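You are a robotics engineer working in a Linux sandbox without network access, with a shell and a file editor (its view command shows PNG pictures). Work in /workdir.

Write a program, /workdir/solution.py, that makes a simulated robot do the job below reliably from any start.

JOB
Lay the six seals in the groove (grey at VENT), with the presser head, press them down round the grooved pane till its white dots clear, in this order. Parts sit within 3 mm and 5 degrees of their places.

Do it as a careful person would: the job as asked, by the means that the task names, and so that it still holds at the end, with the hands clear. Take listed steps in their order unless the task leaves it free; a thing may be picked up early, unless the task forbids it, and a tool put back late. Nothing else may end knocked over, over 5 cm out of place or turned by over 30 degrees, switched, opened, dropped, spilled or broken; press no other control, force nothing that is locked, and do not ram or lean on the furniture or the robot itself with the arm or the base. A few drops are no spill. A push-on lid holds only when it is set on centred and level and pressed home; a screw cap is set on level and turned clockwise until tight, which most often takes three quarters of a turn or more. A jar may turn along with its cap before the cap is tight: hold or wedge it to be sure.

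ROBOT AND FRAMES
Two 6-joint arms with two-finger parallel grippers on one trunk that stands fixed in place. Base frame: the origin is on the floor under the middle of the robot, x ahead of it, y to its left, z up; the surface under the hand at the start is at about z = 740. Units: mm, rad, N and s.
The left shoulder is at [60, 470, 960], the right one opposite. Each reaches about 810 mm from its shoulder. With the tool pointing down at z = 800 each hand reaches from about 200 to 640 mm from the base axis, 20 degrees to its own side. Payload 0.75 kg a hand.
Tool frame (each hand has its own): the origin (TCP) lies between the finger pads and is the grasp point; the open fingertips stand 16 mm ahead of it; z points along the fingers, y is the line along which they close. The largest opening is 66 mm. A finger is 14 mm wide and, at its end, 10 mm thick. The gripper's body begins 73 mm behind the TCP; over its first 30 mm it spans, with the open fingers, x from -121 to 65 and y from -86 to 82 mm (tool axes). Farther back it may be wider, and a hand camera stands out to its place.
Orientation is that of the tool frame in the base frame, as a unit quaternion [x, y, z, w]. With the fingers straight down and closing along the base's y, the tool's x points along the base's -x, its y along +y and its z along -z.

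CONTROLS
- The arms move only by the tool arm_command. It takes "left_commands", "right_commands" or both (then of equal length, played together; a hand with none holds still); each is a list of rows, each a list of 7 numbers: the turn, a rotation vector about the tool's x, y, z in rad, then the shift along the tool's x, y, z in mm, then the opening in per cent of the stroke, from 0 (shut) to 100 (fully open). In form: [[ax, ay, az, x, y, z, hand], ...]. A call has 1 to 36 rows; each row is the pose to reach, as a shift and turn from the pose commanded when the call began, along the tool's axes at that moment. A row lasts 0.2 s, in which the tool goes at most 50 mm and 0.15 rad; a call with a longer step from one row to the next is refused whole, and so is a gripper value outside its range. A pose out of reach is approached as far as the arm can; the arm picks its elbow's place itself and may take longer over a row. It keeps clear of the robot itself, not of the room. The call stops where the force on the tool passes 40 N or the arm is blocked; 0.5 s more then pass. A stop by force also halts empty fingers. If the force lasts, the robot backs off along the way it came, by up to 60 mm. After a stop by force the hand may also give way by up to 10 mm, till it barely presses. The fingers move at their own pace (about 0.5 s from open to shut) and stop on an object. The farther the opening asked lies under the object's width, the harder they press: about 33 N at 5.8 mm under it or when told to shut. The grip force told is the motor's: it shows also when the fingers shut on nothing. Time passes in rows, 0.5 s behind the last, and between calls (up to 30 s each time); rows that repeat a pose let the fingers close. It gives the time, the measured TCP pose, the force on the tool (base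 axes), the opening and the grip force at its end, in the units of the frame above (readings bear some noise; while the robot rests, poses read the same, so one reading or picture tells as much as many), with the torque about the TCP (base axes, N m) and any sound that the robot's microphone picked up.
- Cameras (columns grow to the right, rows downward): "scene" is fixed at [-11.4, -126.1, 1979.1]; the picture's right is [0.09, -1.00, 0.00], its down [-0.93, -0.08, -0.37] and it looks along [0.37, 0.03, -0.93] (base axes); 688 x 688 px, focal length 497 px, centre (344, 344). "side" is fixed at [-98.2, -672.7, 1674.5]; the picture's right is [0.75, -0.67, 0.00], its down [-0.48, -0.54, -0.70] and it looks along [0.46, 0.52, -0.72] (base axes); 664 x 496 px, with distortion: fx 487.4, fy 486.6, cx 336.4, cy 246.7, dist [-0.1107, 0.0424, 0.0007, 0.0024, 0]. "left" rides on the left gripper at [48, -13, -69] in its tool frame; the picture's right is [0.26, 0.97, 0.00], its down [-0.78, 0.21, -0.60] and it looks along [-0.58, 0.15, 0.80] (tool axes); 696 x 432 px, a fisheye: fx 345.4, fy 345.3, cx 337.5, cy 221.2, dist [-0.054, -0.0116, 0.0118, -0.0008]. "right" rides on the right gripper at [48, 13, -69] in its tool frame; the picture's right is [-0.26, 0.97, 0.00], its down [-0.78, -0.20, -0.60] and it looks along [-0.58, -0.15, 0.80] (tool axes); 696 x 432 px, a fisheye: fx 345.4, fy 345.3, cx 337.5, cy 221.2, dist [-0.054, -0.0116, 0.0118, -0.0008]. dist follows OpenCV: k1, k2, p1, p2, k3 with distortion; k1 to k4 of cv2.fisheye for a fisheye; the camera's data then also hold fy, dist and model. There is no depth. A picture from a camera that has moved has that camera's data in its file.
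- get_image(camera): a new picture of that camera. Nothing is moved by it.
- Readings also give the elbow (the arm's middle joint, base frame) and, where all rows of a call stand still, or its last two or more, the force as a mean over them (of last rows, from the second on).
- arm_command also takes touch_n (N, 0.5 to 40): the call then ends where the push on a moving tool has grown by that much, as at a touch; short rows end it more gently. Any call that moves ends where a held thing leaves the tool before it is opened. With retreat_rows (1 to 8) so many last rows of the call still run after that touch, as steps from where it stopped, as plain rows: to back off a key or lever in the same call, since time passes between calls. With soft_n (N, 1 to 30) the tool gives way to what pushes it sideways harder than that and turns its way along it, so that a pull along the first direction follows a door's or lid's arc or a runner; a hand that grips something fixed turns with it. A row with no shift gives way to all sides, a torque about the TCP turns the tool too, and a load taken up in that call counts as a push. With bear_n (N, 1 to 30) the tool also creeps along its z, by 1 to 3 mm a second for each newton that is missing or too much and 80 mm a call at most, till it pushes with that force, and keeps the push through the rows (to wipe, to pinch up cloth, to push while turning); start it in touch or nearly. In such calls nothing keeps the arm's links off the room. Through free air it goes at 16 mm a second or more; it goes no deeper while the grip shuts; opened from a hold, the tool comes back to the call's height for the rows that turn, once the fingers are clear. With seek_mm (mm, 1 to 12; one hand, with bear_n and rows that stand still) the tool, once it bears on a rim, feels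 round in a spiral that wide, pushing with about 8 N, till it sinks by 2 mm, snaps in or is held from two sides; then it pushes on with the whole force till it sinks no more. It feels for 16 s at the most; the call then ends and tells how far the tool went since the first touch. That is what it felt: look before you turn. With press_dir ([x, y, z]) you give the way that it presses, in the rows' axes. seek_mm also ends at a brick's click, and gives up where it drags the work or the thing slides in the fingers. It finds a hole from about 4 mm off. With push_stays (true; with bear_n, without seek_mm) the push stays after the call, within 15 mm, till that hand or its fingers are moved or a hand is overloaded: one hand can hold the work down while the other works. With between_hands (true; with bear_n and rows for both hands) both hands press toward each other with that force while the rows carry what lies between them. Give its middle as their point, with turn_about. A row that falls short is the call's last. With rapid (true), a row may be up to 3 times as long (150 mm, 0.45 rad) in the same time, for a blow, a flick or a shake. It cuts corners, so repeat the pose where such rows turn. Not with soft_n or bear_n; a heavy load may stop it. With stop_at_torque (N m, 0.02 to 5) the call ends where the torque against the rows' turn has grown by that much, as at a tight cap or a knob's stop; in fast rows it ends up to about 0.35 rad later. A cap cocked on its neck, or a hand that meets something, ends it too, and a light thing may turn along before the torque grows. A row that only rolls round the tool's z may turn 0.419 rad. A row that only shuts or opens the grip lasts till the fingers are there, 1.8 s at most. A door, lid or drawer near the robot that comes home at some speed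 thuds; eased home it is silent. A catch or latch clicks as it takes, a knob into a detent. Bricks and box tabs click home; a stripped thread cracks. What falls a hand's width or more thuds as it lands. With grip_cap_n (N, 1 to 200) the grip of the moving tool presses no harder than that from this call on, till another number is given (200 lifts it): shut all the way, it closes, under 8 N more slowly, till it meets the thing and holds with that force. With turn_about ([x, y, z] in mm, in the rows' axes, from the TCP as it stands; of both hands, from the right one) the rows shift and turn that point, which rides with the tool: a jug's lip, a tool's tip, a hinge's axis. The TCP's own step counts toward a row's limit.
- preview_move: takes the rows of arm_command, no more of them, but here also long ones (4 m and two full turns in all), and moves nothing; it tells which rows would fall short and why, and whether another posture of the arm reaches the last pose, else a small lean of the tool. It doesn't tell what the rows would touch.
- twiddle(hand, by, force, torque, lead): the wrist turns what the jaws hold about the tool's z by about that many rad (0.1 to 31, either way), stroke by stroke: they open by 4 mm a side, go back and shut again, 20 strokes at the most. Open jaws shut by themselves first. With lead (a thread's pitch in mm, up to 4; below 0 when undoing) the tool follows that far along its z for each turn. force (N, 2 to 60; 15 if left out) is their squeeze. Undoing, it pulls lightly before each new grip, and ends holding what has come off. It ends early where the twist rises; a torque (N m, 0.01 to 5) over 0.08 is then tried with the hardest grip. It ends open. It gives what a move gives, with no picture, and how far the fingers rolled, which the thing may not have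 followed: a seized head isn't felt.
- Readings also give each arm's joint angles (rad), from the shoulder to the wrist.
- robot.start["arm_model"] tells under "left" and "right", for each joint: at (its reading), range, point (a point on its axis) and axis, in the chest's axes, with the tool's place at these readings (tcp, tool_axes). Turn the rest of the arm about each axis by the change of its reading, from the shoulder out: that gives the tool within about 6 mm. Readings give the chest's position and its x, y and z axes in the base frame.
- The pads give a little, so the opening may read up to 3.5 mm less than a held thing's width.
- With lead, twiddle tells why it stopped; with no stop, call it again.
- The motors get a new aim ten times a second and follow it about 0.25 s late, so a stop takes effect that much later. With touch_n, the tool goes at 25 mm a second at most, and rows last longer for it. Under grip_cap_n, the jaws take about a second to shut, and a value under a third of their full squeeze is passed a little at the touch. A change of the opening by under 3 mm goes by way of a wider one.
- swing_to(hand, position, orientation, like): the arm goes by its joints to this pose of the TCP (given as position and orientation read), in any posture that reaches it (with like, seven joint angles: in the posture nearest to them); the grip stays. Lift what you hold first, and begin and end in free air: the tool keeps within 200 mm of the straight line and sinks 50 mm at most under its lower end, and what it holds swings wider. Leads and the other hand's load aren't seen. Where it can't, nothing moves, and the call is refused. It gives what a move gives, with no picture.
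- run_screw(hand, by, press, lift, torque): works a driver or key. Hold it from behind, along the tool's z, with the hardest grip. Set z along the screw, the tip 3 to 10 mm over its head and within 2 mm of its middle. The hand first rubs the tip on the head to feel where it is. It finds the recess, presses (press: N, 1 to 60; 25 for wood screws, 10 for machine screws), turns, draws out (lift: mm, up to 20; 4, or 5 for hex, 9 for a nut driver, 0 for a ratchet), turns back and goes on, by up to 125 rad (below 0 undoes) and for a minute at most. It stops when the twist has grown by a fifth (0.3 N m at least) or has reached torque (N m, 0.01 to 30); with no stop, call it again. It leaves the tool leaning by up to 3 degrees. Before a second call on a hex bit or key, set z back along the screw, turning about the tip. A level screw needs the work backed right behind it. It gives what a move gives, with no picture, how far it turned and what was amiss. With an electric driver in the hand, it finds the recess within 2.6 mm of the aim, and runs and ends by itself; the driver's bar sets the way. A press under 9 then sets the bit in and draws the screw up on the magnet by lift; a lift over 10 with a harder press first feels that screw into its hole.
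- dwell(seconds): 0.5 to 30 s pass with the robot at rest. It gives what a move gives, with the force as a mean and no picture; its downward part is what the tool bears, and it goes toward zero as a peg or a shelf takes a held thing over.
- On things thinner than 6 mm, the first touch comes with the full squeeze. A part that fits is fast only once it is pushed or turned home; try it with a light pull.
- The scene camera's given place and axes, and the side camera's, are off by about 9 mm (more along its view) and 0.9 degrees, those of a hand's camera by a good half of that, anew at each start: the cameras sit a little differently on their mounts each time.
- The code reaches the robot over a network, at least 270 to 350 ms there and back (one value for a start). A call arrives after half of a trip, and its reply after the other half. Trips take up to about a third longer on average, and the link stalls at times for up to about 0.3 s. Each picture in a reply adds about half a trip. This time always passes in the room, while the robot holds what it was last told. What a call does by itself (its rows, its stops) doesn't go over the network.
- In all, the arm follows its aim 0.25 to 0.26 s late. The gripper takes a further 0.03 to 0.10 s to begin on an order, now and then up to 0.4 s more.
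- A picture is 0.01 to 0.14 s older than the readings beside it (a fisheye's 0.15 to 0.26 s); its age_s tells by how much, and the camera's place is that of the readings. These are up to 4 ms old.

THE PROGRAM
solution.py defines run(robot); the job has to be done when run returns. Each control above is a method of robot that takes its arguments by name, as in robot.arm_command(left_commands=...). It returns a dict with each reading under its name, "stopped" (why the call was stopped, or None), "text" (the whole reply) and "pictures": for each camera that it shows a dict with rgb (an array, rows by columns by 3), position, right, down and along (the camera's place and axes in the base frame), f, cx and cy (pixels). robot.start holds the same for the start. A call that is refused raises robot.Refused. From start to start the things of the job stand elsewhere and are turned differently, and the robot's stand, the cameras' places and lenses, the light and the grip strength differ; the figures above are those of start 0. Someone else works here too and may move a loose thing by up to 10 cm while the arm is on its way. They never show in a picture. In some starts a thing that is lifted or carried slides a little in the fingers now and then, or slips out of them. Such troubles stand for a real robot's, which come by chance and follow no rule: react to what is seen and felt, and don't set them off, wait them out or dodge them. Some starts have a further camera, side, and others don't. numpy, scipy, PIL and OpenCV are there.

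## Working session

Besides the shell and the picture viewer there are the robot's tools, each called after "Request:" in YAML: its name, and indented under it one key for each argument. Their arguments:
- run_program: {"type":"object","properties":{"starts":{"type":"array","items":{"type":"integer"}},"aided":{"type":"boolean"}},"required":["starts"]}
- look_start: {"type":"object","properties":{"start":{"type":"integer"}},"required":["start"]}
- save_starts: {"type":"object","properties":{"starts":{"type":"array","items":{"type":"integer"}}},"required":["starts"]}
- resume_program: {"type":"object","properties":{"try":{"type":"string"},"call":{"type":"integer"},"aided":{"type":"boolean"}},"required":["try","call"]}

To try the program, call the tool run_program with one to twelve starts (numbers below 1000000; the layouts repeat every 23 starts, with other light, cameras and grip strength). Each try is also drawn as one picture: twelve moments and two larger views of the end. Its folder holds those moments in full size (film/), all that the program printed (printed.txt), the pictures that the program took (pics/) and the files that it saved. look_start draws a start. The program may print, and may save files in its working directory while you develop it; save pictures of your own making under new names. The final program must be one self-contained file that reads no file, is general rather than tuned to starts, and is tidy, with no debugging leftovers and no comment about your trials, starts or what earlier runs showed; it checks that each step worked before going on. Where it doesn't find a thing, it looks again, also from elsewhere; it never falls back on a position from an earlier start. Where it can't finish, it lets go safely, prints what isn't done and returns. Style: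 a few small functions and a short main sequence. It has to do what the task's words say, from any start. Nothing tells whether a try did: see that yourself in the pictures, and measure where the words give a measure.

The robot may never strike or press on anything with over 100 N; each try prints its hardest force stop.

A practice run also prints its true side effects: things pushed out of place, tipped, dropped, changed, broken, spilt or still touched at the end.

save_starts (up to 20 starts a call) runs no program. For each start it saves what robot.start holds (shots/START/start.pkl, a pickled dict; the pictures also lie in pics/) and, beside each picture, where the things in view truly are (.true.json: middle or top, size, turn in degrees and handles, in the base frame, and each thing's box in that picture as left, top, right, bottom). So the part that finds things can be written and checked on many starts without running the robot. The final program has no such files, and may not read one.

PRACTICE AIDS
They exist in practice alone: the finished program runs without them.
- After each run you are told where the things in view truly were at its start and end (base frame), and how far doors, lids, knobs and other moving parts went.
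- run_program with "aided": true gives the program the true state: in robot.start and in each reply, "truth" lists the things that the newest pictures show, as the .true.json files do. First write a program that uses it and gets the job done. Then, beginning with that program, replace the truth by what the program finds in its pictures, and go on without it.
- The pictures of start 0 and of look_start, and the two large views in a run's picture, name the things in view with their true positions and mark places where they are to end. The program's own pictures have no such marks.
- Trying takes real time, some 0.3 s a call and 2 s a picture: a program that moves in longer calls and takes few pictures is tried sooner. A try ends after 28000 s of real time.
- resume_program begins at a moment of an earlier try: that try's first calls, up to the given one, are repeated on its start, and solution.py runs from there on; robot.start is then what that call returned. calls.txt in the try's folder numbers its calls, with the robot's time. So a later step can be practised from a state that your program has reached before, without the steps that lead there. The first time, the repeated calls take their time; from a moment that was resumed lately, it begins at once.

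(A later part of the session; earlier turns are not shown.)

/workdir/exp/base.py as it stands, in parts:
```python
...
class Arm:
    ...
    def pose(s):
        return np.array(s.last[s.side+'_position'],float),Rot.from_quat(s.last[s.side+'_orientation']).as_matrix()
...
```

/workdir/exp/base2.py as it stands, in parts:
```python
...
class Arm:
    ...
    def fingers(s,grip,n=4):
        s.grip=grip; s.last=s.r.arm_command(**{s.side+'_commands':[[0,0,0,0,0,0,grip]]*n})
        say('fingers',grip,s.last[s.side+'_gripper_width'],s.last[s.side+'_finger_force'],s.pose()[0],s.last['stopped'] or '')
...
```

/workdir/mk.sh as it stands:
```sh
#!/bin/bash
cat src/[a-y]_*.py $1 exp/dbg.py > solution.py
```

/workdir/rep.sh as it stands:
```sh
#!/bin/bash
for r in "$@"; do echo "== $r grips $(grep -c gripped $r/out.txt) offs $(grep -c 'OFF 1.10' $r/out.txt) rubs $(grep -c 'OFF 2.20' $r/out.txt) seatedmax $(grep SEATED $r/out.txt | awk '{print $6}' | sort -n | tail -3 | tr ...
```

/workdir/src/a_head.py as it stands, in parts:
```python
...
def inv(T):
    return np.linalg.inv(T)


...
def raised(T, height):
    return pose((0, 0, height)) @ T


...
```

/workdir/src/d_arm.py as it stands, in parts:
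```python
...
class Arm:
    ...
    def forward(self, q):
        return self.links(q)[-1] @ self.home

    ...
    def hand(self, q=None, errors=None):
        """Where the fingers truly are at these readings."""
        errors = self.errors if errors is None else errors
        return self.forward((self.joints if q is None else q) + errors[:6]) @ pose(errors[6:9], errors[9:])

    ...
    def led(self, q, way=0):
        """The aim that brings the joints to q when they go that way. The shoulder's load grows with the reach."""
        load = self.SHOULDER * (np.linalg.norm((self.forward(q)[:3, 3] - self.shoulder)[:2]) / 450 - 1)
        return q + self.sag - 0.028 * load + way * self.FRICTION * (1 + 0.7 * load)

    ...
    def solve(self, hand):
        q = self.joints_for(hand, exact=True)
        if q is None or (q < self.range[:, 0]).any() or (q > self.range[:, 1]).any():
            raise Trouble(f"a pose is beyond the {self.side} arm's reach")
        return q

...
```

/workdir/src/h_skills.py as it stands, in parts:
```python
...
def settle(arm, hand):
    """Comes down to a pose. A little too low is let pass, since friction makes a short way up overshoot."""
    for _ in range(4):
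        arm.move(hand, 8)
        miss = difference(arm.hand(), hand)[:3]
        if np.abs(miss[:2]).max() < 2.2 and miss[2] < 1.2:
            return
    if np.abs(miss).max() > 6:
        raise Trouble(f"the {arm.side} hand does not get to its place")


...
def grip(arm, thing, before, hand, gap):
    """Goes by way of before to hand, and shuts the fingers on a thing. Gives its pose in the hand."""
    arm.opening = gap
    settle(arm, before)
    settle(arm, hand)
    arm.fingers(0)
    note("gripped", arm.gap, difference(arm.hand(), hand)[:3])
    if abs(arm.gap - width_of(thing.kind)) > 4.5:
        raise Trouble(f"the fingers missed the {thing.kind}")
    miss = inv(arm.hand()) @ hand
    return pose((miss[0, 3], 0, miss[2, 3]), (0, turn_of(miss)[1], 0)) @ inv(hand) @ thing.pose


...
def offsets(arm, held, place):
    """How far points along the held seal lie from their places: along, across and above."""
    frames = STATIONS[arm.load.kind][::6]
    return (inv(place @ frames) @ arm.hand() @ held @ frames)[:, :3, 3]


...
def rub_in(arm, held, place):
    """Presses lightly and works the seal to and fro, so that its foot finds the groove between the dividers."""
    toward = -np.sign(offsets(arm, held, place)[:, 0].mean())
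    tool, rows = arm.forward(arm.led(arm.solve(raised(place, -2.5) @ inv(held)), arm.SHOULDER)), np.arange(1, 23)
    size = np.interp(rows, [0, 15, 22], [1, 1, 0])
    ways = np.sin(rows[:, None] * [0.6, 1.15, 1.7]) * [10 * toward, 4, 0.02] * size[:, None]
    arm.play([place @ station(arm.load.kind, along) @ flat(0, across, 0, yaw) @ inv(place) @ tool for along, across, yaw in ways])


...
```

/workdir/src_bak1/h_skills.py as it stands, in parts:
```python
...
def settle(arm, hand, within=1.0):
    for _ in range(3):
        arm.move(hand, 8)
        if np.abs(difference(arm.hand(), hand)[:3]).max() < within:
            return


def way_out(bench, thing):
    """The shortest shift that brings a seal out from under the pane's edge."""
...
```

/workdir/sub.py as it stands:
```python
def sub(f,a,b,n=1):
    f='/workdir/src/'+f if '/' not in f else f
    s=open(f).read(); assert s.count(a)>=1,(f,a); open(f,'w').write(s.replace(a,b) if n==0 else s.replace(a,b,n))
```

```bash
cd /workdir && for r in 030_start50 030_start49 030_start38; do echo == $r; grep -E -B3 -A12 "STOP stopped.*force" runs/$r/out.txt | cut -c1-200 | grep -E "STOP|OFF|held|TROUBLE|drive" | cut -c1-200 | head -40; done
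```

```text
== 030_start50
#294 t651     drive l [322. 293. 796.] bow 0.00 err [ 0.4 -0.4  0.4] [-0.   0.   0.3] way [ -1  30   4   1 -34   2] dq [ 0  0 -2  1  2  5] lag [ 1 12  7 -6 -1  8] F [ 0 -1  7] w 10.80
#295 t652     drive l [322. 292. 793.] bow 0.00 err [ 0.7 -1.2  7.1] [-0.2 -0.2  0.1] way [  0  27   6   0 -32  -6] dq [  2 -20  -4   0  20   3] lag [  0  32  10  -8 -20   1] F [-5  2 25] w 10.90
#295 t652  OFF 1.10 [[1.2, 0.6, 6.4], [1.2, 0.6, 6.2], [1.2, 0.7, 5.9]] [-5.  2. 25.]
#296 t654  STOP stopped in row 9 (left hand): the force on the tool passed its limit at 40 N (the readings are from after the stop); the commanded pose is now the measured one [-1.8, -0.5, 6.7] [0.1, 
#296 t654  TROUBLE stopped in row 9 (left hand): the force on the tool passed its limit at 40 N (the readings are from after the stop); the commanded pose is now the measured one
#297 t657     drive l [322. 295. 869.] bow 0.00 err [-0.4  2.9 -0.4] [ 0.5 -0.1  0.3] way [   0 -205  -66  -10  271   14] dq [-2 -3  5 -9  1  8] lag [  4 -19 -10  -1   6   3] F [-1 -1 -8] w 10.80
#299 t665     drive l [321. 298. 868.] bow 0 err [ 0.2  0.6 -1.2] [0.4 0.1 0.1] way [ -11    1   -4  -25   36 3160] dq [ 0  5 -2 -5  2  6] lag [-1  8 -5  0  5  1] F [-7  4  0] w 10.80
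#300 t665 [v93] held 0.88 42 [ 6.74 -0.38 -0.75  0.1   1.9   0.89]
#301 t668     drive l [321. 303. 797.] bow 0.00 err [ 0.5 -0.5  0.5] [-0.1 -0.4  0. ] way [   0  184   66  -37 -234   44] dq [ 2 -3  3 -5 -7  7] lag [ 0 14  2  2  6 -3] F [0 0 6] w 10.90
#302 t670     drive l [321. 303. 794.] bow 0.00 err [ 0.6 -0.6  7.8] [-0.1 -0.4 -0.4] way [ -2  33   1   3 -26  -4] dq [  2 -25   0  -3  17  -3] lag [ -3  37   3   7 -14  -4] F [-8  3 26] w 10.90
#303 t672     drive l [321. 303. 793.] bow 0.00 err [ 0.1 -0.2 -1.1] [-0.   0.1 -0.3] way [0 0 0 0 0 0] dq [ 0  4 -1  2 -2 -7] lag [ 2 -8 -1  0  8  4] F [ 1 -1  1] w 10.80
#305 t675     drive l [320. 303. 843.] bow 0.00 err [-1.6 -0.4 -0.3] [-0.3  0.4 -0.5] way [   0 -136  -35    9  171  -12] dq [ -1  -1   2  11   0 -17] lag [  2 -19 -10  -7   9  10] F [-1  0 -7] w 23.9
#306 t681     drive l [ 71. 758. 981.] bow 0 err [ 3.8 -2.  -9. ] [-1.7 -1.  -0.3] way [-2122  -316  -190    31   467 -2191] dq [  1  21  10  19  -2 -10] lag [ -2 -40 -18 -15  11   3] F [ 0  2 -6] w 2
#309 t692     drive l [326. 255. 897.] bow 0 err [3.8 0.9 5.6] [ 0.  -1.1 -0.1] way [2222  250   34  -13 -316 2290] dq [ -2 -12  -6 -15   3   5] lag [ 5  6  3 -1  0  2] F [1 1 4] w 65.60
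== 030_start49
#90 t184     drive l [494.  51. 796.] bow 0.00 err [ 0.3 -0.  -0.6] [-0.  -0.  -0.1] way [ 0 -1 -2  0 -3  2] dq [ 0  1  1  0 -3 -2] lag [  0 -23  -1  -4  -9   9] F [-2  2 -2] w 11.30
#91 t185     drive l [494.  49. 791.] bow 0.00 err [ 0.9 -1.3  3.3] [-0.6 -0.3  0.4] way [  0  14   1   0 -11   4] dq [ 0 -7  2  2 -5  8] lag [ 0  9  2 -6 -5  0] F [-3  2  3] w 11.30
#91 t185  OFF 1.10 [[1.0, -1.7, 2.2], [-0.2, -1.5, 2.3], [-1.1, -0.4, 1.8]] [-3.  2.  3.]
#92 t187  STOP stopped in row 6 (left hand): the force on the tool passed its limit at 40 N (the readings are from after the stop); the commanded pose is now the measured one [-16.9, 18.9, 0.2] [-0.3,
#92 t187  TROUBLE stopped in row 6 (left hand): the force on the tool passed its limit at 40 N (the readings are from after the stop); the commanded pose is now the measured one
#93 t188     drive l [499.  47. 835.] bow 0.00 err [ 0.7 -1.5  5.9] [-0.8 -0.6  0.1] way [  0 -16 -80   1  94 -19] dq [  0 -29  39   1 -26   7] lag [ -1 -20 -39  -2  23  -7] F [ 17 -19  -2] w 10.80
#95 t197     drive l [363. 376. 823.] bow 0 err [-0.2 -2.7 -5.9] [-0.3  0.9  0.3] way [ -559  -871  1642   248  -501 -4326] dq [ 2 23 -9 12 -1 -1] lag [ -5 -20  -6 -13  12  -2] F [10 -4 -4] w 10.70
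#96 t197 [v28] held 0.96 43 [ 0.72 -0.41 -0.32  0.05  1.11  2.63]
#97 t199     drive l [364. 378. 769.] bow 0.00 err [ 0.9 -0.7 -0.3] [-0.2  0.2 -0.3] way [  -3  139   19   -1 -153   33] dq [ -1   5  -6   4   5 -10] lag [ -3  12  -3 -16   7  14] F [ 4 -1  5] w 10.70
#98 t201     drive l [363. 378. 761.] bow 0.00 err [ 0.5 -0.5  1.6] [-0.2  0.2 -0.1] way [  1  23   6  -3 -33   7] dq [-1 -1 -5  3 10 -5] lag [  0  16  -1 -20   0  16] F [ 1  0 11] w 10.70
#99 t202     drive l [363. 378. 761.] bow 0.00 err [ 0.  -0.1 -0.1] [-0.   0.   0.1] way [0 0 0 0 0 0] dq [0 0 0 1 0 0] lag [ -1  -2 -11 -15  14   7] F [-3  3  4] w 10.70
#101 t207     drive l [362. 378. 809.] bow 0.00 err [-1.8  0.5 -2.1] [ 0.1  0.4 -0.1] way [   0 -132  -12   -7  144   11] dq [ 0  5  3  0 -1 -2] lag [ -1 -22 -20 -16  18  12] F [-2  1 -8] w 24.10
#103 t217     drive l [104. 753. 979.] bow 0 err [ -7.2  -2.6 -10.7] [-2.1  0.2  0.4] way [-1654  -524   -42   -62   328  2981] dq [-25  22  15   3   0 -19] lag [ 22 -38 -33 -20  17  30] F [ 1  0 -7] 
#106 t230     drive l [379. 370. 878.] bow 0 err [ 2.9 -6.4  7.6] [-0.2 -1.5  0.1] way [ 1677   380   -58    43  -156 -2990] dq [ 17 -18  -8  -1  -1  19] lag [  5  14 -21 -12  11  -1] F [-6  2  2] w 6
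== 030_start38
#99 t212     drive l [301. 437. 791.] bow 0.00 err [ 0.2 -0.2  0.2] [-0.1 -0.3 -0. ] way [  0  47   3  -1 -45  -7] dq [ 0 -3  3  2 -5 -2] lag [ 1 13  4 -2  8  1] F [3 0 4] w 11.20
#100 t213     drive l [301. 437. 785.] bow 0.00 err [-0.7  0.3  3.1] [0.  0.1 0.3] way [ -1  38   1   0 -34   0] dq [ -1 -13   0   0  15   4] lag [  2  25   6   0 -10  -1] F [-8  3 21] w 11.00
#100 t213  OFF 1.10 [[0.9, -0.5, 1.8], [0.5, -0.7, 2.2], [-0.1, -0.5, 2.4]] [-8.  3. 21.]
#101 t214  STOP stopped in row 3 (left hand): the force on the tool passed its limit at 45 N (the readings are from after the stop); the commanded pose is now the measured one [2.9, -0.9, 8.9] [-0.2, 
#101 t214  TROUBLE stopped in row 3 (left hand): the force on the tool passed its limit at 45 N (the readings are from after the stop); the commanded pose is now the measured one
#102 t217     drive l [297. 438. 863.] bow 0.00 err [-4.4  0.8 -1.5] [0.2 0.4 0.4] way [   0 -267  -73   -3  340    4] dq [ 1 -5 12 -3  0 10] lag [ -1 -11 -17   0  12  -4] F [ 0  0 -8] w 11.20
#103 t222     drive l [259.  -4. 862.] bow 0 err [ 1.7  0.8 -4. ] [ 0.7 -0.4  0.1] way [ 1034   789 -1210     4   385  3388] dq [  1  11  -7 -12   4   6] lag [ 2 -6 -7 15  7 -6] F [-6 15  0] w 11.10
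#104 t222 [v36] held 0.94 49 [ 1.42 -0.28  0.42  0.22  2.75  2.83]
#105 t225     drive l [261.  -5. 768.] bow 0.00 err [ 2.7 -0.6  0.9] [ 0.4 -0.4  0.1] way [  12  124  113  -31 -277   78] dq [ -1   6 -15 -11  14   6] lag [  3  -8  16  17 -11 -10] F [ 2 -3  4] w 11.1
#106 t227     drive l [259.  -5. 759.] bow 0.00 err [0.7 0.1 1.4] [ 0.1 -0.1  0.1] way [  1  14  15  10 -34  -6] dq [ 0 -2 -2 -3  5  3] lag [  3  -3  14  22 -12 -16] F [ 4 -8 12] w 11.10
#107 t228     drive l [259.  -5. 759.] bow 0.00 err [-0.   0.1  0.1] [-0.1 -0.  -0. ] way [0 0 0 0 0 0] dq [ 0 -2  3  0 -3  0] lag [  0 -26   4  16  -1 -10] F [ 3 -9  0] w 10.90
#109 t233     drive l [259.  -4. 810.] bow 0.00 err [0.2 1.  1.5] [-0.5 -0.2  0.3] way [  0 -91 -14   3 105  -5] dq [ -1 -10  14   0 -13   5] lag [  2 -40 -13  19  12 -18] F [ 1 -3 -6] w 24.20
#111 t242     drive l [ 95. 755. 986.] bow 0 err [ 1.6 -3.6 -4.4] [-0.6 -1.9 -0.2] way [-2638  -900   680    40   263  -820] dq [-17  -3  18  36  -8 -30] lag [ 15 -26  -6 -17   8  16] F [ 2 10  0] w 2
#114 t253     drive l [229.   9. 863.] bow 0 err [-1.4 -2.6  1.1] [ 0.1 -1.6  0.1] way [2684  773 -647  -35 -135  840] dq [ 15   0  -4 -28  -3  29] lag [  1  -3  -9  17   1 -10] F [-5 13  1] w 66.20
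#229 t471     drive l [252. 279. 798.] bow 0.00 err [-0.1 -0.8  1.6] [-0.1 -0.2  0. ] way [ -5  33   4   0 -34   2] dq [ 3 -5  0 -2  3  5] lag [ -7  13   2  15  -4 -21] F [ 0 -3  8] w 11.00
#230 t472     drive l [253. 279. 794.] bow 0.00 err [ 0.8 -0.6  5.8] [-0.1 -0.6 -0.2] way [ -5  33   3  -1 -33  -1] dq [  4 -20   1  -6  12   3] lag [ -8  30   1  17 -15 -28] F [-5  0 27] w 11.00
#230 t472  OFF 1.10 [[0.6, 1.1, 4.7], [0.6, 0.9, 4.8], [0.6, 0.7, 4.9]] [-5. -0. 27.]
#231 t475  STOP stopped in row 9 (left hand): the force on the tool passed its limit at 40 N (the readings are from after the stop); the commanded pose is now the measured one [3.8, -8.3, 0.5] [-0.7, 
#231 t475  TROUBLE stopped in row 9 (left hand): the force on the tool passed its limit at 40 N (the readings are from after the stop); the commanded pose is now the measured one
#232 t477     drive l [252. 278. 871.] bow 0.00 err [-1.5  0.9  2.5] [-0.6  0.3 -0.7] way [   0 -213  -61   38  269  -64] dq [ -4 -15   7   9   0 -23] lag [  1  -5 -16   8   4  -2] F [ 0  0 -8] w 11.2
#233 t482     drive l [243. 749. 861.] bow 0 err [ 5.2 -3.3 -7.4] [-1.8 -0.2 -0.4] way [-1796   138  -189   -32   -12  -229] dq [  5  28 -11  26   3 -18] lag [ -9  -9  -2 -20  -6  12] F [-4 -7  0] w 1
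#234 t482 [v76] held 0.70 37 [-0.86  0.07 -2.37  0.19  7.39  0.27]
#235 t485     drive l [243. 751. 766.] bow 0.00 err [ 3.2 -1.   0.6] [-0.2 -0.6 -0.2] way [  51  277    4 -169 -182  222] dq [  4  -2  -2  12  -2 -10] lag [ -5  -1   8 -27  -2  24] F [1 2 4] w 11.20
#236 t487     drive l [241. 752. 756.] bow 0.00 err [ 1.4 -0.   0.8] [-0.1 -0.2  0.2] way [ -4  30   1 -20 -23  21] dq [ 1 -1 -4  7  4 -2] lag [ -8  -2   5 -31  -7  23] F [-3 -5  9] w 11.20
#237 t488     drive l [241. 752. 756.] bow 0.00 err [-0.   0.   0.2] [0.  0.1 0.1] way [0 0 0 0 0 0] dq [ 0  0 -1  0  2  2] lag [ -5 -20   2 -21  -2  15] F [-2 -4  0] w 11.20
#239 t493     drive l [242. 753. 805.] bow 0.00 err [ 0.4  0.5 -1. ] [-0.1  0.1 -0. ] way [   0 -131   -6   33  130  -54] dq [ 0  5 -4  0  1 -1] lag [ -5 -42   0 -19   3  15] F [-1 -2 -8] w 24.10
#240 t497     drive l [ 90. 756. 984.] bow 0 err [-3.  -2.3 -5.7] [-1.4  0.6  0.9] way [ -598  -577    11   307   324 -2465] dq [-4 13  7 -8  5 13] lag [ -3 -46   0 -11  -1   1] F [ 2  2 -6] w 24.10
#242 t503     drive l [306. 750. 858.] bow 0 err [0.6 3.3 3.9] [ 0.4 -0.7 -0.4] way [ 687  501 -155 -158 -218 2440] dq [ -6  -8  -5   2  -2 -14] lag [  6  -6  -4 -21  -3  25] F [-8 -6  2] w 66.20
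```

```bash
cd /workdir && python3 - <<'E'
from sub import sub
sub('h_skills.py','''    settle(arm, before)
    settle(arm, hand)
    arm.fingers(0)
''','''    for _ in range(3):
        settle(arm, before)
        settle(arm, hand)
        if (inv(hand) @ arm.hand())[2, 3] < 2.4:
            break
    arm.fingers(0)
''')
sub('h_skills.py','''    """Comes down to a pose. A little too low is let pass, since friction makes a short way up overshoot."""''','''    """Comes down to a pose. It never goes back up, since friction makes a short way up overshoot."""''')
sub('h_skills.py','''    """Goes by way of before to hand, and shuts the fingers on a thing. Gives its pose in the hand."""''','''    """Goes by way of before to hand, anew if it ends too deep, and grips a thing. Gives its pose in the hand."""''')
sub('h_skills.py','''    toward = -np.sign(offsets(arm, held, place)[:, 0].mean())
    tool, rows = arm.forward(arm.led(arm.solve(raised(place, -2.5) @ inv(held)), arm.SHOULDER)), np.arange(1, 23)
    size = np.interp(rows, [0, 15, 22], [1, 1, 0])
    ways = np.sin(rows[:, None] * [0.6, 1.15, 1.7]) * [10 * toward, 4, 0.02] * size[:, None]
''','''    ahead, _, above = offsets(arm, held, place).mean(0)
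    tool = arm.forward(arm.led(arm.solve(raised(place, max(above - 5.5, -2.5)) @ inv(held)), arm.SHOULDER))
    rows = np.arange(1, 23)[:, None]
    ways = np.sin(rows * [0.6, 1.15, 1.7]) * [-10 * np.sign(ahead), 4, 0.02] * np.interp(rows, [15, 22], [1, 0])
''')
E
./mk.sh exp/none.py
```

```text
(no output)
```

Request:
run_program:
  starts: [51,52,53,54,55,56,57,58,59,60,61,62]
  aided: true

```text
start 51: the program ran to its end; ended at 955 s after 450 calls; force stops 0; side effects: none; picture: runs/034_start51/film.png
truly, at the start (base frame, mm): corner seal middle [545.0, -71.0, 748.0], turned 162.0 degrees; corner seal middle [561.0, 424.0, 748.0], turned 104.0 degrees; corner seal middle [374.0, 392.0, 748.0], turned 98.0 degrees; corner seal middle [368.0, -69.0, 748.0], turned 103.0 degrees; straight seal middle [392.0, -237.0, 748.0], turned 136.0 degrees; vent seal middle [454.0, 542.0, 748.0], turned -82.0 degrees; presser head middle [635.0, -178.0, 769.0], turned -171.0 degrees; grooved pane middle [449.0, 189.0, 766.0], turned -90.0 degrees
truly, at the end (base frame, mm): corner seal middle [390.0, 77.0, 774.0], turned 135.0 degrees; corner seal middle [507.0, 302.0, 774.0], turned -45.0 degrees; corner seal middle [390.0, 302.0, 774.0], turned 45.0 degrees; corner seal middle [507.0, 76.0, 774.0], turned -134.0 degrees; straight seal middle [538.0, 189.0, 774.0], turned 90.0 degrees; vent seal middle [359.0, 189.0, 774.0], turned 90.0 degrees; presser head middle [635.0, -177.0, 769.0], turned -173.0 degrees; grooved pane middle [449.0, 189.0, 766.0], turned -90.0 degrees
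Trouble in seal_pane: stopped in row 7 (left hand): the held thing left the tool; the commanded pose is now the measured one

start 52: the program ran to its end; ended at 998 s after 493 calls; force stops 1, the hardest at 51 N; side effects: none; picture: runs/034_start52/film.png
truly, at the start (base frame, mm): corner seal middle [532.0, -30.0, 748.0], turned 150.0 degrees; corner seal middle [606.0, 520.0, 748.0], turned 71.0 degrees; corner seal middle [457.0, 425.0, 748.0], turned 174.0 degrees; corner seal middle [372.0, 34.0, 748.0], turned -158.0 degrees; straight seal middle [430.0, -92.0, 748.0], turned -169.0 degrees; vent seal middle [418.0, 599.0, 748.0], turned -38.0 degrees; presser head middle [627.0, -113.0, 769.0], turned 141.0 degrees; grooved pane middle [449.0, 260.0, 766.0], turned -90.0 degrees; seal leaflet middle [797.0, 260.0, 873.0], turned -90.0 degrees
truly, at the end (base frame, mm): corner seal middle [391.0, 373.0, 774.0], turned 45.0 degrees; corner seal middle [507.0, 147.0, 774.0], turned -135.0 degrees; corner seal middle [391.0, 147.0, 774.0], turned 135.0 degrees; corner seal middle [507.0, 373.0, 774.0], turned -45.0 degrees; straight seal middle [539.0, 260.0, 774.0], turned -90.0 degrees; vent seal middle [359.0, 259.0, 774.0], turned 90.0 degrees; presser head middle [629.0, -111.0, 769.0], turned 138.0 degrees; grooved pane middle [449.0, 260.0, 766.0], turned -90.0 degrees
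Trouble in seal_pane: stopped in row 6 (left hand): the force on the tool passed its limit at 51 N (the readings are from after the stop); the commanded pose is now the measured one

start 53: the program ran to its end; ended at 871 s after 423 calls; force stops 0; side effects: none; picture: runs/034_start53/film.png
truly, at the start (base frame, mm): corner seal middle [462.0, -63.0, 748.0], turned -174.0 degrees; corner seal middle [599.0, 453.0, 748.0], turned -169.0 degrees; corner seal middle [452.0, 380.0, 748.0], turned 179.0 degrees; corner seal middle [333.0, 28.0, 748.0], turned -115.0 degrees; straight seal middle [389.0, -135.0, 748.0], turned -42.0 degrees; vent seal middle [386.0, 491.0, 748.0], turned -171.0 degrees; presser head middle [641.0, -105.0, 769.0], turned -143.0 degrees; grooved pane middle [449.0, 189.0, 766.0], turned -90.0 degrees
truly, at the end (base frame, mm): corner seal middle [390.0, 303.0, 774.0], turned 45.0 degrees; corner seal middle [507.0, 302.0, 774.0], turned -45.0 degrees; corner seal middle [391.0, 76.0, 774.0], turned 135.0 degrees; corner seal middle [507.0, 76.0, 774.0], turned -135.0 degrees; straight seal middle [539.0, 189.0, 774.0], turned -90.0 degrees; vent seal middle [359.0, 189.0, 774.0], turned 90.0 degrees; presser head middle [641.0, -105.0, 769.0], turned -142.0 degrees; grooved pane middle [449.0, 189.0, 766.0], turned -90.0 degrees

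start 54: the program ran to its end; ended at 959 s after 468 calls; force stops 0; side effects: none; picture: runs/034_start54/film.png
truly, at the start (base frame, mm): corner seal middle [539.0, -15.0, 748.0], turned -178.0 degrees; corner seal middle [614.0, 610.0, 748.0], turned 122.0 degrees; corner seal middle [366.0, 469.0, 748.0], turned 27.0 degrees; corner seal middle [374.0, 51.0, 748.0], turned 144.0 degrees; straight seal middle [425.0, -99.0, 748.0], turned 5.0 degrees; vent seal middle [374.0, 625.0, 748.0], turned -147.0 degrees; presser head middle [602.0, -143.0, 769.0], turned 165.0 degrees; grooved pane middle [449.0, 260.0, 766.0], turned -90.0 degrees; seal leaflet middle [797.0, 260.0, 873.0], turned -90.0 degrees
truly, at the end (base frame, mm): corner seal middle [390.0, 147.0, 774.0], turned 134.0 degrees; corner seal middle [507.0, 147.0, 774.0], turned -135.0 degrees; corner seal middle [507.0, 373.0, 774.0], turned -46.0 degrees; corner seal middle [391.0, 373.0, 774.0], turned 44.0 degrees; straight seal middle [539.0, 261.0, 774.0], turned 90.0 degrees; vent seal middle [359.0, 261.0, 774.0], turned 90.0 degrees; presser head middle [604.0, -140.0, 769.0], turned 159.0 degrees; grooved pane middle [449.0, 260.0, 766.0], turned -90.0 degrees

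start 55: the program ran to its end; ended at 789 s after 378 calls; force stops 0; side effects: none; picture: runs/034_start55/film.png
truly, at the start (base frame, mm): corner seal middle [550.0, 81.0, 748.0], turned 97.0 degrees; corner seal middle [561.0, 551.0, 748.0], turned 54.0 degrees; corner seal middle [348.0, 457.0, 748.0], turned 168.0 degrees; corner seal middle [344.0, 102.0, 748.0], turned -13.0 degrees; straight seal middle [343.0, -60.0, 748.0], turned 73.0 degrees; vent seal middle [399.0, 609.0, 748.0], turned 145.0 degrees; presser head middle [569.0, -100.0, 769.0], turned -110.0 degrees; grooved pane middle [449.0, 260.0, 766.0], turned -90.0 degrees
truly, at the end (base frame, mm): corner seal middle [391.0, 373.0, 774.0], turned 45.0 degrees; corner seal middle [506.0, 374.0, 774.0], turned -44.0 degrees; corner seal middle [391.0, 146.0, 774.0], turned 135.0 degrees; corner seal middle [507.0, 147.0, 774.0], turned -134.0 degrees; straight seal middle [539.0, 261.0, 774.0], turned 90.0 degrees; vent seal middle [359.0, 260.0, 774.0], turned -90.0 degrees; presser head middle [569.0, -97.0, 769.0], turned -111.0 degrees; grooved pane middle [449.0, 260.0, 766.0], turned -90.0 degrees
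Trouble in seal_pane: the corner is not where it was

start 56: the program ran to its end; ended at 963 s after 451 calls; force stops 0; side effects: none; picture: runs/034_start56/film.png
truly, at the start (base frame, mm): corner seal middle [555.0, 6.0, 748.0], turned -70.0 degrees; corner seal middle [607.0, 440.0, 748.0], turned 113.0 degrees; corner seal middle [415.0, 381.0, 748.0], turned -13.0 degrees; corner seal middle [411.0, -40.0, 748.0], turned 168.0 degrees; straight seal middle [364.0, -124.0, 748.0], turned -8.0 degrees; vent seal middle [359.0, 541.0, 748.0], turned 30.0 degrees; presser head middle [655.0, -111.0, 769.0], turned 142.0 degrees; grooved pane middle [449.0, 189.0, 766.0], turned -90.0 degrees; seal leaflet middle [797.0, 189.0, 873.0], turned -90.0 degrees
truly, at the end (base frame, mm): corner seal middle [391.0, 76.0, 774.0], turned 136.0 degrees; corner seal middle [508.0, 302.0, 774.0], turned -46.0 degrees; corner seal middle [390.0, 303.0, 774.0], turned 45.0 degrees; corner seal middle [507.0, 77.0, 774.0], turned -135.0 degrees; straight seal middle [538.0, 190.0, 774.0], turned -90.0 degrees; vent seal middle [359.0, 188.0, 774.0], turned -90.0 degrees; presser head middle [654.0, -109.0, 769.0], turned 134.0 degrees; grooved pane middle [449.0, 189.0, 766.0], turned -90.0 degrees
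Trouble in seal_pane: the corner is not where it was
Trouble in seal_pane: stopped in row 7 (left hand): the held thing left the tool; the commanded pose is now the measured one

start 57: the program ran to its end; ended at 789 s after 389 calls; force stops 0; side effects: none; picture: runs/034_start57/film.png
truly, at the start (base frame, mm): corner seal middle [427.0, 47.0, 748.0], turned -124.0 degrees; corner seal middle [516.0, 595.0, 748.0], turned 138.0 degrees; corner seal middle [327.0, 550.0, 748.0], turned 0.0 degrees; corner seal middle [342.0, 115.0, 748.0], turned -166.0 degrees; straight seal middle [303.0, -103.0, 748.0], turned 95.0 degrees; vent seal middle [420.0, 588.0, 748.0], turned 141.0 degrees; presser head middle [552.0, -87.0, 769.0], turned -143.0 degrees; grooved pane middle [378.0, 331.0, 766.0], turned -90.0 degrees; seal leaflet middle [722.0, 314.0, 873.0], turned -93.0 degrees
truly, at the end (base frame, mm): corner seal middle [320.0, 218.0, 774.0], turned 135.0 degrees; corner seal middle [320.0, 444.0, 774.0], turned 45.0 degrees; corner seal middle [436.0, 217.0, 774.0], turned -135.0 degrees; corner seal middle [436.0, 444.0, 774.0], turned -45.0 degrees; straight seal middle [468.0, 330.0, 774.0], turned 90.0 degrees; vent seal middle [288.0, 330.0, 774.0], turned -90.0 degrees; presser head middle [553.0, -84.0, 769.0], turned -144.0 degrees; grooved pane middle [378.0, 331.0, 766.0], turned -90.0 degrees
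Trouble in seal_pane: the corner is not where it was

start 58: the program ran to its end; ended at 861 s after 404 calls; force stops 0; side effects: none; picture: runs/034_start58/film.png
truly, at the start (base frame, mm): corner seal middle [512.0, -13.0, 748.0], turned 163.0 degrees; corner seal middle [566.0, 477.0, 748.0], turned 52.0 degrees; corner seal middle [368.0, 376.0, 748.0], turned 163.0 degrees; corner seal middle [330.0, 45.0, 748.0], turned -80.0 degrees; straight seal middle [386.0, -146.0, 748.0], turned 10.0 degrees; vent seal middle [337.0, 503.0, 748.0], turned -149.0 degrees; presser head middle [586.0, -131.0, 769.0], turned -56.0 degrees; grooved pane middle [449.0, 189.0, 766.0], turned -90.0 degrees; seal leaflet middle [797.0, 189.0, 873.0], turned -90.0 degrees
truly, at the end (base frame, mm): corner seal middle [391.0, 76.0, 774.0], turned 136.0 degrees; corner seal middle [507.0, 302.0, 774.0], turned -45.0 degrees; corner seal middle [390.0, 303.0, 774.0], turned 45.0 degrees; corner seal middle [507.0, 76.0, 774.0], turned -135.0 degrees; straight seal middle [538.0, 190.0, 774.0], turned 90.0 degrees; vent seal middle [358.0, 190.0, 774.0], turned 90.0 degrees; presser head middle [585.0, -130.0, 769.0], turned -59.0 degrees; grooved pane middle [449.0, 189.0, 766.0], turned -90.0 degrees

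start 59: the program ran to its end; ended at 796 s after 381 calls; force stops 0; side effects: none; picture: runs/034_start59/film.png
truly, at the start (base frame, mm): corner seal middle [418.0, 16.0, 748.0], turned 129.0 degrees; corner seal middle [452.0, 600.0, 748.0], turned 143.0 degrees; corner seal middle [395.0, 515.0, 748.0], turned -14.0 degrees; corner seal middle [252.0, 106.0, 748.0], turned -76.0 degrees; straight seal middle [309.0, -144.0, 748.0], turned -160.0 degrees; vent seal middle [265.0, 660.0, 748.0], turned -63.0 degrees; presser head middle [584.0, -47.0, 769.0], turned -169.0 degrees; grooved pane middle [378.0, 260.0, 766.0], turned -90.0 degrees; seal leaflet middle [727.0, 260.0, 873.0], turned -90.0 degrees
truly, at the end (base frame, mm): corner seal middle [319.0, 373.0, 774.0], turned 46.0 degrees; corner seal middle [436.0, 147.0, 774.0], turned -135.0 degrees; corner seal middle [436.0, 373.0, 774.0], turned -45.0 degrees; corner seal middle [320.0, 148.0, 774.0], turned 135.0 degrees; straight seal middle [468.0, 260.0, 774.0], turned -90.0 degrees; vent seal middle [288.0, 260.0, 774.0], turned 90.0 degrees; presser head middle [584.0, -45.0, 769.0], turned -171.0 degrees; grooved pane middle [378.0, 260.0, 766.0], turned -90.0 degrees

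start 60: the program ran to its end; ended at 809 s after 392 calls; force stops 0; side effects: none; picture: runs/034_start60/film.png
truly, at the start (base frame, mm): corner seal middle [526.0, 65.0, 748.0], turned -21.0 degrees; corner seal middle [499.0, 647.0, 748.0], turned 158.0 degrees; corner seal middle [444.0, 507.0, 748.0], turned -26.0 degrees; corner seal middle [354.0, 121.0, 748.0], turned 55.0 degrees; straight seal middle [368.0, -118.0, 748.0], turned 45.0 degrees; vent seal middle [367.0, 634.0, 748.0], turned 116.0 degrees; presser head middle [473.0, -44.0, 769.0], turned 119.0 degrees; grooved pane middle [449.0, 331.0, 766.0], turned -90.0 degrees
truly, at the end (base frame, mm): corner seal middle [391.0, 444.0, 774.0], turned 45.0 degrees; corner seal middle [507.0, 218.0, 774.0], turned -135.0 degrees; corner seal middle [391.0, 218.0, 774.0], turned 135.0 degrees; corner seal middle [507.0, 444.0, 774.0], turned -45.0 degrees; straight seal middle [539.0, 330.0, 774.0], turned 90.0 degrees; vent seal middle [359.0, 332.0, 774.0], turned -90.0 degrees; presser head middle [474.0, -43.0, 769.0], turned 116.0 degrees; grooved pane middle [449.0, 331.0, 766.0], turned -90.0 degrees

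start 61: the program ran to its end; ended at 771 s after 364 calls; force stops 0; side effects: none; picture: runs/034_start61/film.png
truly, at the start (base frame, mm): corner seal middle [472.0, 92.0, 748.0], turned 96.0 degrees; corner seal middle [472.0, 574.0, 748.0], turned 82.0 degrees; corner seal middle [253.0, 483.0, 748.0], turned -162.0 degrees; corner seal middle [289.0, 4.0, 748.0], turned -179.0 degrees; straight seal middle [331.0, -46.0, 748.0], turned -9.0 degrees; vent seal middle [243.0, 678.0, 748.0], turned -171.0 degrees; presser head middle [603.0, -82.0, 769.0], turned -17.0 degrees; grooved pane middle [343.0, 295.0, 766.0], turned -90.0 degrees; seal leaflet middle [691.0, 295.0, 873.0], turned -90.0 degrees
truly, at the end (base frame, mm): corner seal middle [401.0, 182.0, 774.0], turned -135.0 degrees; corner seal middle [401.0, 408.0, 774.0], turned -46.0 degrees; corner seal middle [285.0, 182.0, 774.0], turned 136.0 degrees; corner seal middle [284.0, 408.0, 774.0], turned 45.0 degrees; straight seal middle [433.0, 296.0, 774.0], turned -90.0 degrees; vent seal middle [252.0, 296.0, 774.0], turned 90.0 degrees; presser head middle [604.0, -80.0, 769.0], turned -21.0 degrees; grooved pane middle [343.0, 295.0, 766.0], turned -90.0 degrees
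Trouble in seal_pane: the corner is not where it was

start 62: the program ran to its end; ended at 871 s after 395 calls; force stops 0; side effects: none; picture: runs/034_start62/film.png
truly, at the start (base frame, mm): corner seal middle [541.0, -10.0, 748.0], turned -171.0 degrees; corner seal middle [444.0, 419.0, 748.0], turned -173.0 degrees; corner seal middle [324.0, 481.0, 748.0], turned 53.0 degrees; corner seal middle [282.0, 80.0, 748.0], turned 98.0 degrees; straight seal middle [337.0, -56.0, 748.0], turned -10.0 degrees; vent seal middle [296.0, 654.0, 748.0], turned -142.0 degrees; presser head middle [570.0, -165.0, 769.0], turned 81.0 degrees; grooved pane middle [413.0, 225.0, 766.0], turned -90.0 degrees
truly, at the end (base frame, mm): corner seal middle [355.0, 111.0, 774.0], turned 135.0 degrees; corner seal middle [355.0, 337.0, 774.0], turned 45.0 degrees; corner seal middle [471.0, 337.0, 774.0], turned -45.0 degrees; corner seal middle [471.0, 111.0, 774.0], turned -136.0 degrees; straight seal middle [504.0, 224.0, 774.0], turned -90.0 degrees; vent seal middle [324.0, 224.0, 774.0], turned 90.0 degrees; presser head middle [571.0, -161.0, 769.0], turned 77.0 degrees; grooved pane middle [413.0, 225.0, 766.0], turned -90.0 degrees
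Trouble in seal_pane: the presser is not where it was
```

```bash
cd /workdir; ./rep.sh runs/034_*; grep -E -B16 -A6 "STOP stopped.*force" runs/034_start52/out.txt | cut -c1-230
```

```text
== runs/034_start51 grips 12 offs 6 rubs 2 seatedmax 0.34 0.40 0.42  gripz -2.43 0.35 
#297 t635  TROUBLE stopped in row 7 (left hand): the held thing left the tool; the commanded pose is now the measured one
== runs/034_start52 grips 13 offs 7 rubs 5 seatedmax 2.67 2.74 2.87  gripz -2.8 2.55 
#189 t373  TROUBLE stopped in row 6 (left hand): the force on the tool passed its limit at 51 N (the readings are from after the s
== runs/034_start53 grips 12 offs 6 rubs 3 seatedmax 0.50 0.60 0.63  gripz -2.3 1.17 
== runs/034_start54 grips 12 offs 9 rubs 6 seatedmax 2.52 2.55 3.18  gripz -4.64 2.43 
== runs/034_start55 grips 9 offs 6 rubs 5 seatedmax 0.73 1.03 3.01  gripz -2.56 2.18 
#70 t162  TROUBLE the corner is not where it was
== runs/034_start56 grips 12 offs 6 rubs 3 seatedmax 0.41 0.41 0.43  gripz -5.23 0.76 
#38 t102  TROUBLE the corner is not where it was
#298 t641  TROUBLE stopped in row 7 (left hand): the held thing left the tool; the commanded pose is now the measured one
== runs/034_start57 grips 9 offs 7 rubs 3 seatedmax 0.68 0.70 0.78  gripz -2.56 2.48 
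#38 t101  TROUBLE the corner is not where it was
== runs/034_start58 grips 11 offs 6 rubs 1 seatedmax 0.80 1.22 7.57  gripz -2.87 1.33 
== runs/034_start59 grips 10 offs 6 rubs 0 seatedmax 0.32 0.48 0.50  gripz -1.18 2.35 
== runs/034_start60 grips 10 offs 6 rubs 2 seatedmax 0.53 3.05 3.18  gripz -0.88 1.8 
== runs/034_start61 grips 9 offs 6 rubs 4 seatedmax 0.75 0.94 0.96  gripz -1.21 2.1 
#93 t207  TROUBLE the corner is not where it was
== runs/034_start62 grips 10 offs 6 rubs 2 seatedmax 0.64 0.65 0.69  gripz -1.25 1.62 
#246 t552  TROUBLE the presser is not where it was
#176 t339  OFF 2.20 [[-1.2, -1.6, 0.8], [-1.8, 0.1, 0.6], [-1.0, 1.7, 0.5]] [-4.  4. 19.]
#177 t340     drive l [389. 388. 786.] bow 0.00 err [-0.2 -0.1  0.1] [ 0.   0.1 -0.1] way [0 0 0 0 0 0] dq [ 0  0  0  0  2 -2] lag [ 0 -1 -1 -7 -2  8] F [-4  0  1] w 12.10
#179 t344     drive l [390. 389. 835.] bow 0.00 err [ 0.4  1.6 -1. ] [-0.  -0.1  0.2] way [   0 -130  -30   -3  160    4] dq [-5  1  2  0 -6 -2] lag [  5 -20  -9 -10   9  11] F [-1  2 -7] w 24.90
#181 t354     drive l [428. 317. 850.] bow 0 err [ 1.3  1.3 -2.2] [ 0.4 -0.   0.2] way [ 279  387 -632 -267  704 4858] dq [-2  8 -4 -5  0  4] lag [ 5  6 -2 -5  3  5] F [-12   8   0] w 65.90
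#182 t354 [v54] pane 1.00 78 [-0.26 -0.3   0.25 -0.   -0.   -0.  ]
#182 t354  SHADE 2 -0.01 0.28
#182 t354 [v55] SEATED 2 0.16 [0.04 0.14 0.16] TRUE [391.0, 373.0, 774.0] yaw 45.0 tilt 0 z [766.0, 781.0]
#182 t354  === SLOT 3
#184 t364     drive l [360. 493. 843.] bow 0 err [ 0.8 -2.1  1.3] [-0.4 -0.3 -0.1] way [ -841  -565   930   935  -883 -4414] dq [ 2 -3  1 14  3 -9] lag [ -4 -17   5 -17  -7  10] F [ 9  3 -3] w 65.90
#185 t364  spot [('corner', array([458., 427., 740.]))]
#185 t364 [v56] measure corner 0.93 69 [ 2.06 -4.94 -0.02 -0.   -0.    0.02] [459.55 421.59 739.94] TRUE [457.0, 425.0, 748.0] yaw 174.0 tilt 0 z [740.0, 755.0]
#185 t364 [v57] measure corner 0.93 102 [ 1.16 -4.21  0.86 -0.01  0.    0.02] [458.66 422.32 740.79] TRUE [457.0, 425.0, 748.0] yaw 174.0 tilt 0 z [740.0, 755.0]
#185 t364  PLAN corner left 6.74 [-55.  26.  22.] lean 24.00 26.00 [459. 465. 740.]
#186 t369     drive l [403. 440. 794.] bow 60 err [-2.3 -2.6 -1.4] [-0.5 -0.  -0.5] way [ 209  241 -116  150 -154  -25] dq [  1   3   7  25   2 -30] lag [  1   9 -13 -38  -7  37] F [-9 -1  3] w 65.90
#187 t369 [v58] measure corner 0.92 47 [ 1.65 -0.13  0.29 -0.   -0.01  0.02] [460.01 422.22 741.08] TRUE [457.0, 425.0, 748.0] yaw 174.0 tilt 0 z [740.0, 755.0]
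#188 t371     drive l [406. 440. 789.] bow 0.00 err [-0.5 -0.7 -0.2] [0.3 0.5 0.2] way [  6  14   1  29 -34   0] dq [  6   0  -3 -26   1  34] lag [-4 10  5 -8 -6  1] F [-2  1  4] w 26.10
#189 t373  STOP stopped in row 6 (left hand): the force on the tool passed its limit at 51 N (the readings are from after the stop); the commanded pose is now the measured one [-4.2, 0.0, -1.1] [-0.2, 0.3, -0.5]
#189 t373  TROUBLE stopped in row 6 (left hand): the force on the tool passed its limit at 51 N (the readings are from after the stop); the commanded pose is now the measured one
#190 t375     drive l [406. 442. 780.] bow 0.00 err [-0.4  0.9 -0.1] [ 0.4 -0.1 -0.7] way [0 0 0 0 0 0] dq [  0  -1   0 -12  -2  -2] lag [-3 -6 -3 -3 -1 12] F [-2 -1 -2] w 26.10
#192 t379     drive l [408. 444. 831.] bow 0.00 err [0.8 1.3 0.3] [ 0.6 -0.3 -0.4] way [   0 -158  -18 -241  117  275] dq [  1  -2  -1 -12  -5   1] lag [ -4 -22  -7  -6   6  12] F [-1 -1 -7] w 38.80
#194 t386     drive l [ 74. 760. 984.] bow 0 err [-1.7  0.6 -5.7] [-0.2 -0.2  0.3] way [-1395  -346  -282  -721   762  1627] dq [ -9   9  11   5 -16  -6] lag [  3 -27 -19 -22  17  19] F [ 0 -1 -7] w 38.80
#195 t386  survey [('straight', [435.0, -90.0, 740.0]), ('vent', [420.0, 600.0, 740.0]), ('corner', [457.0, 424.0, 740.0]), ('presser', [630.0, -108.0, 740.0])] {}
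#195 t386  === SLOT 3
```

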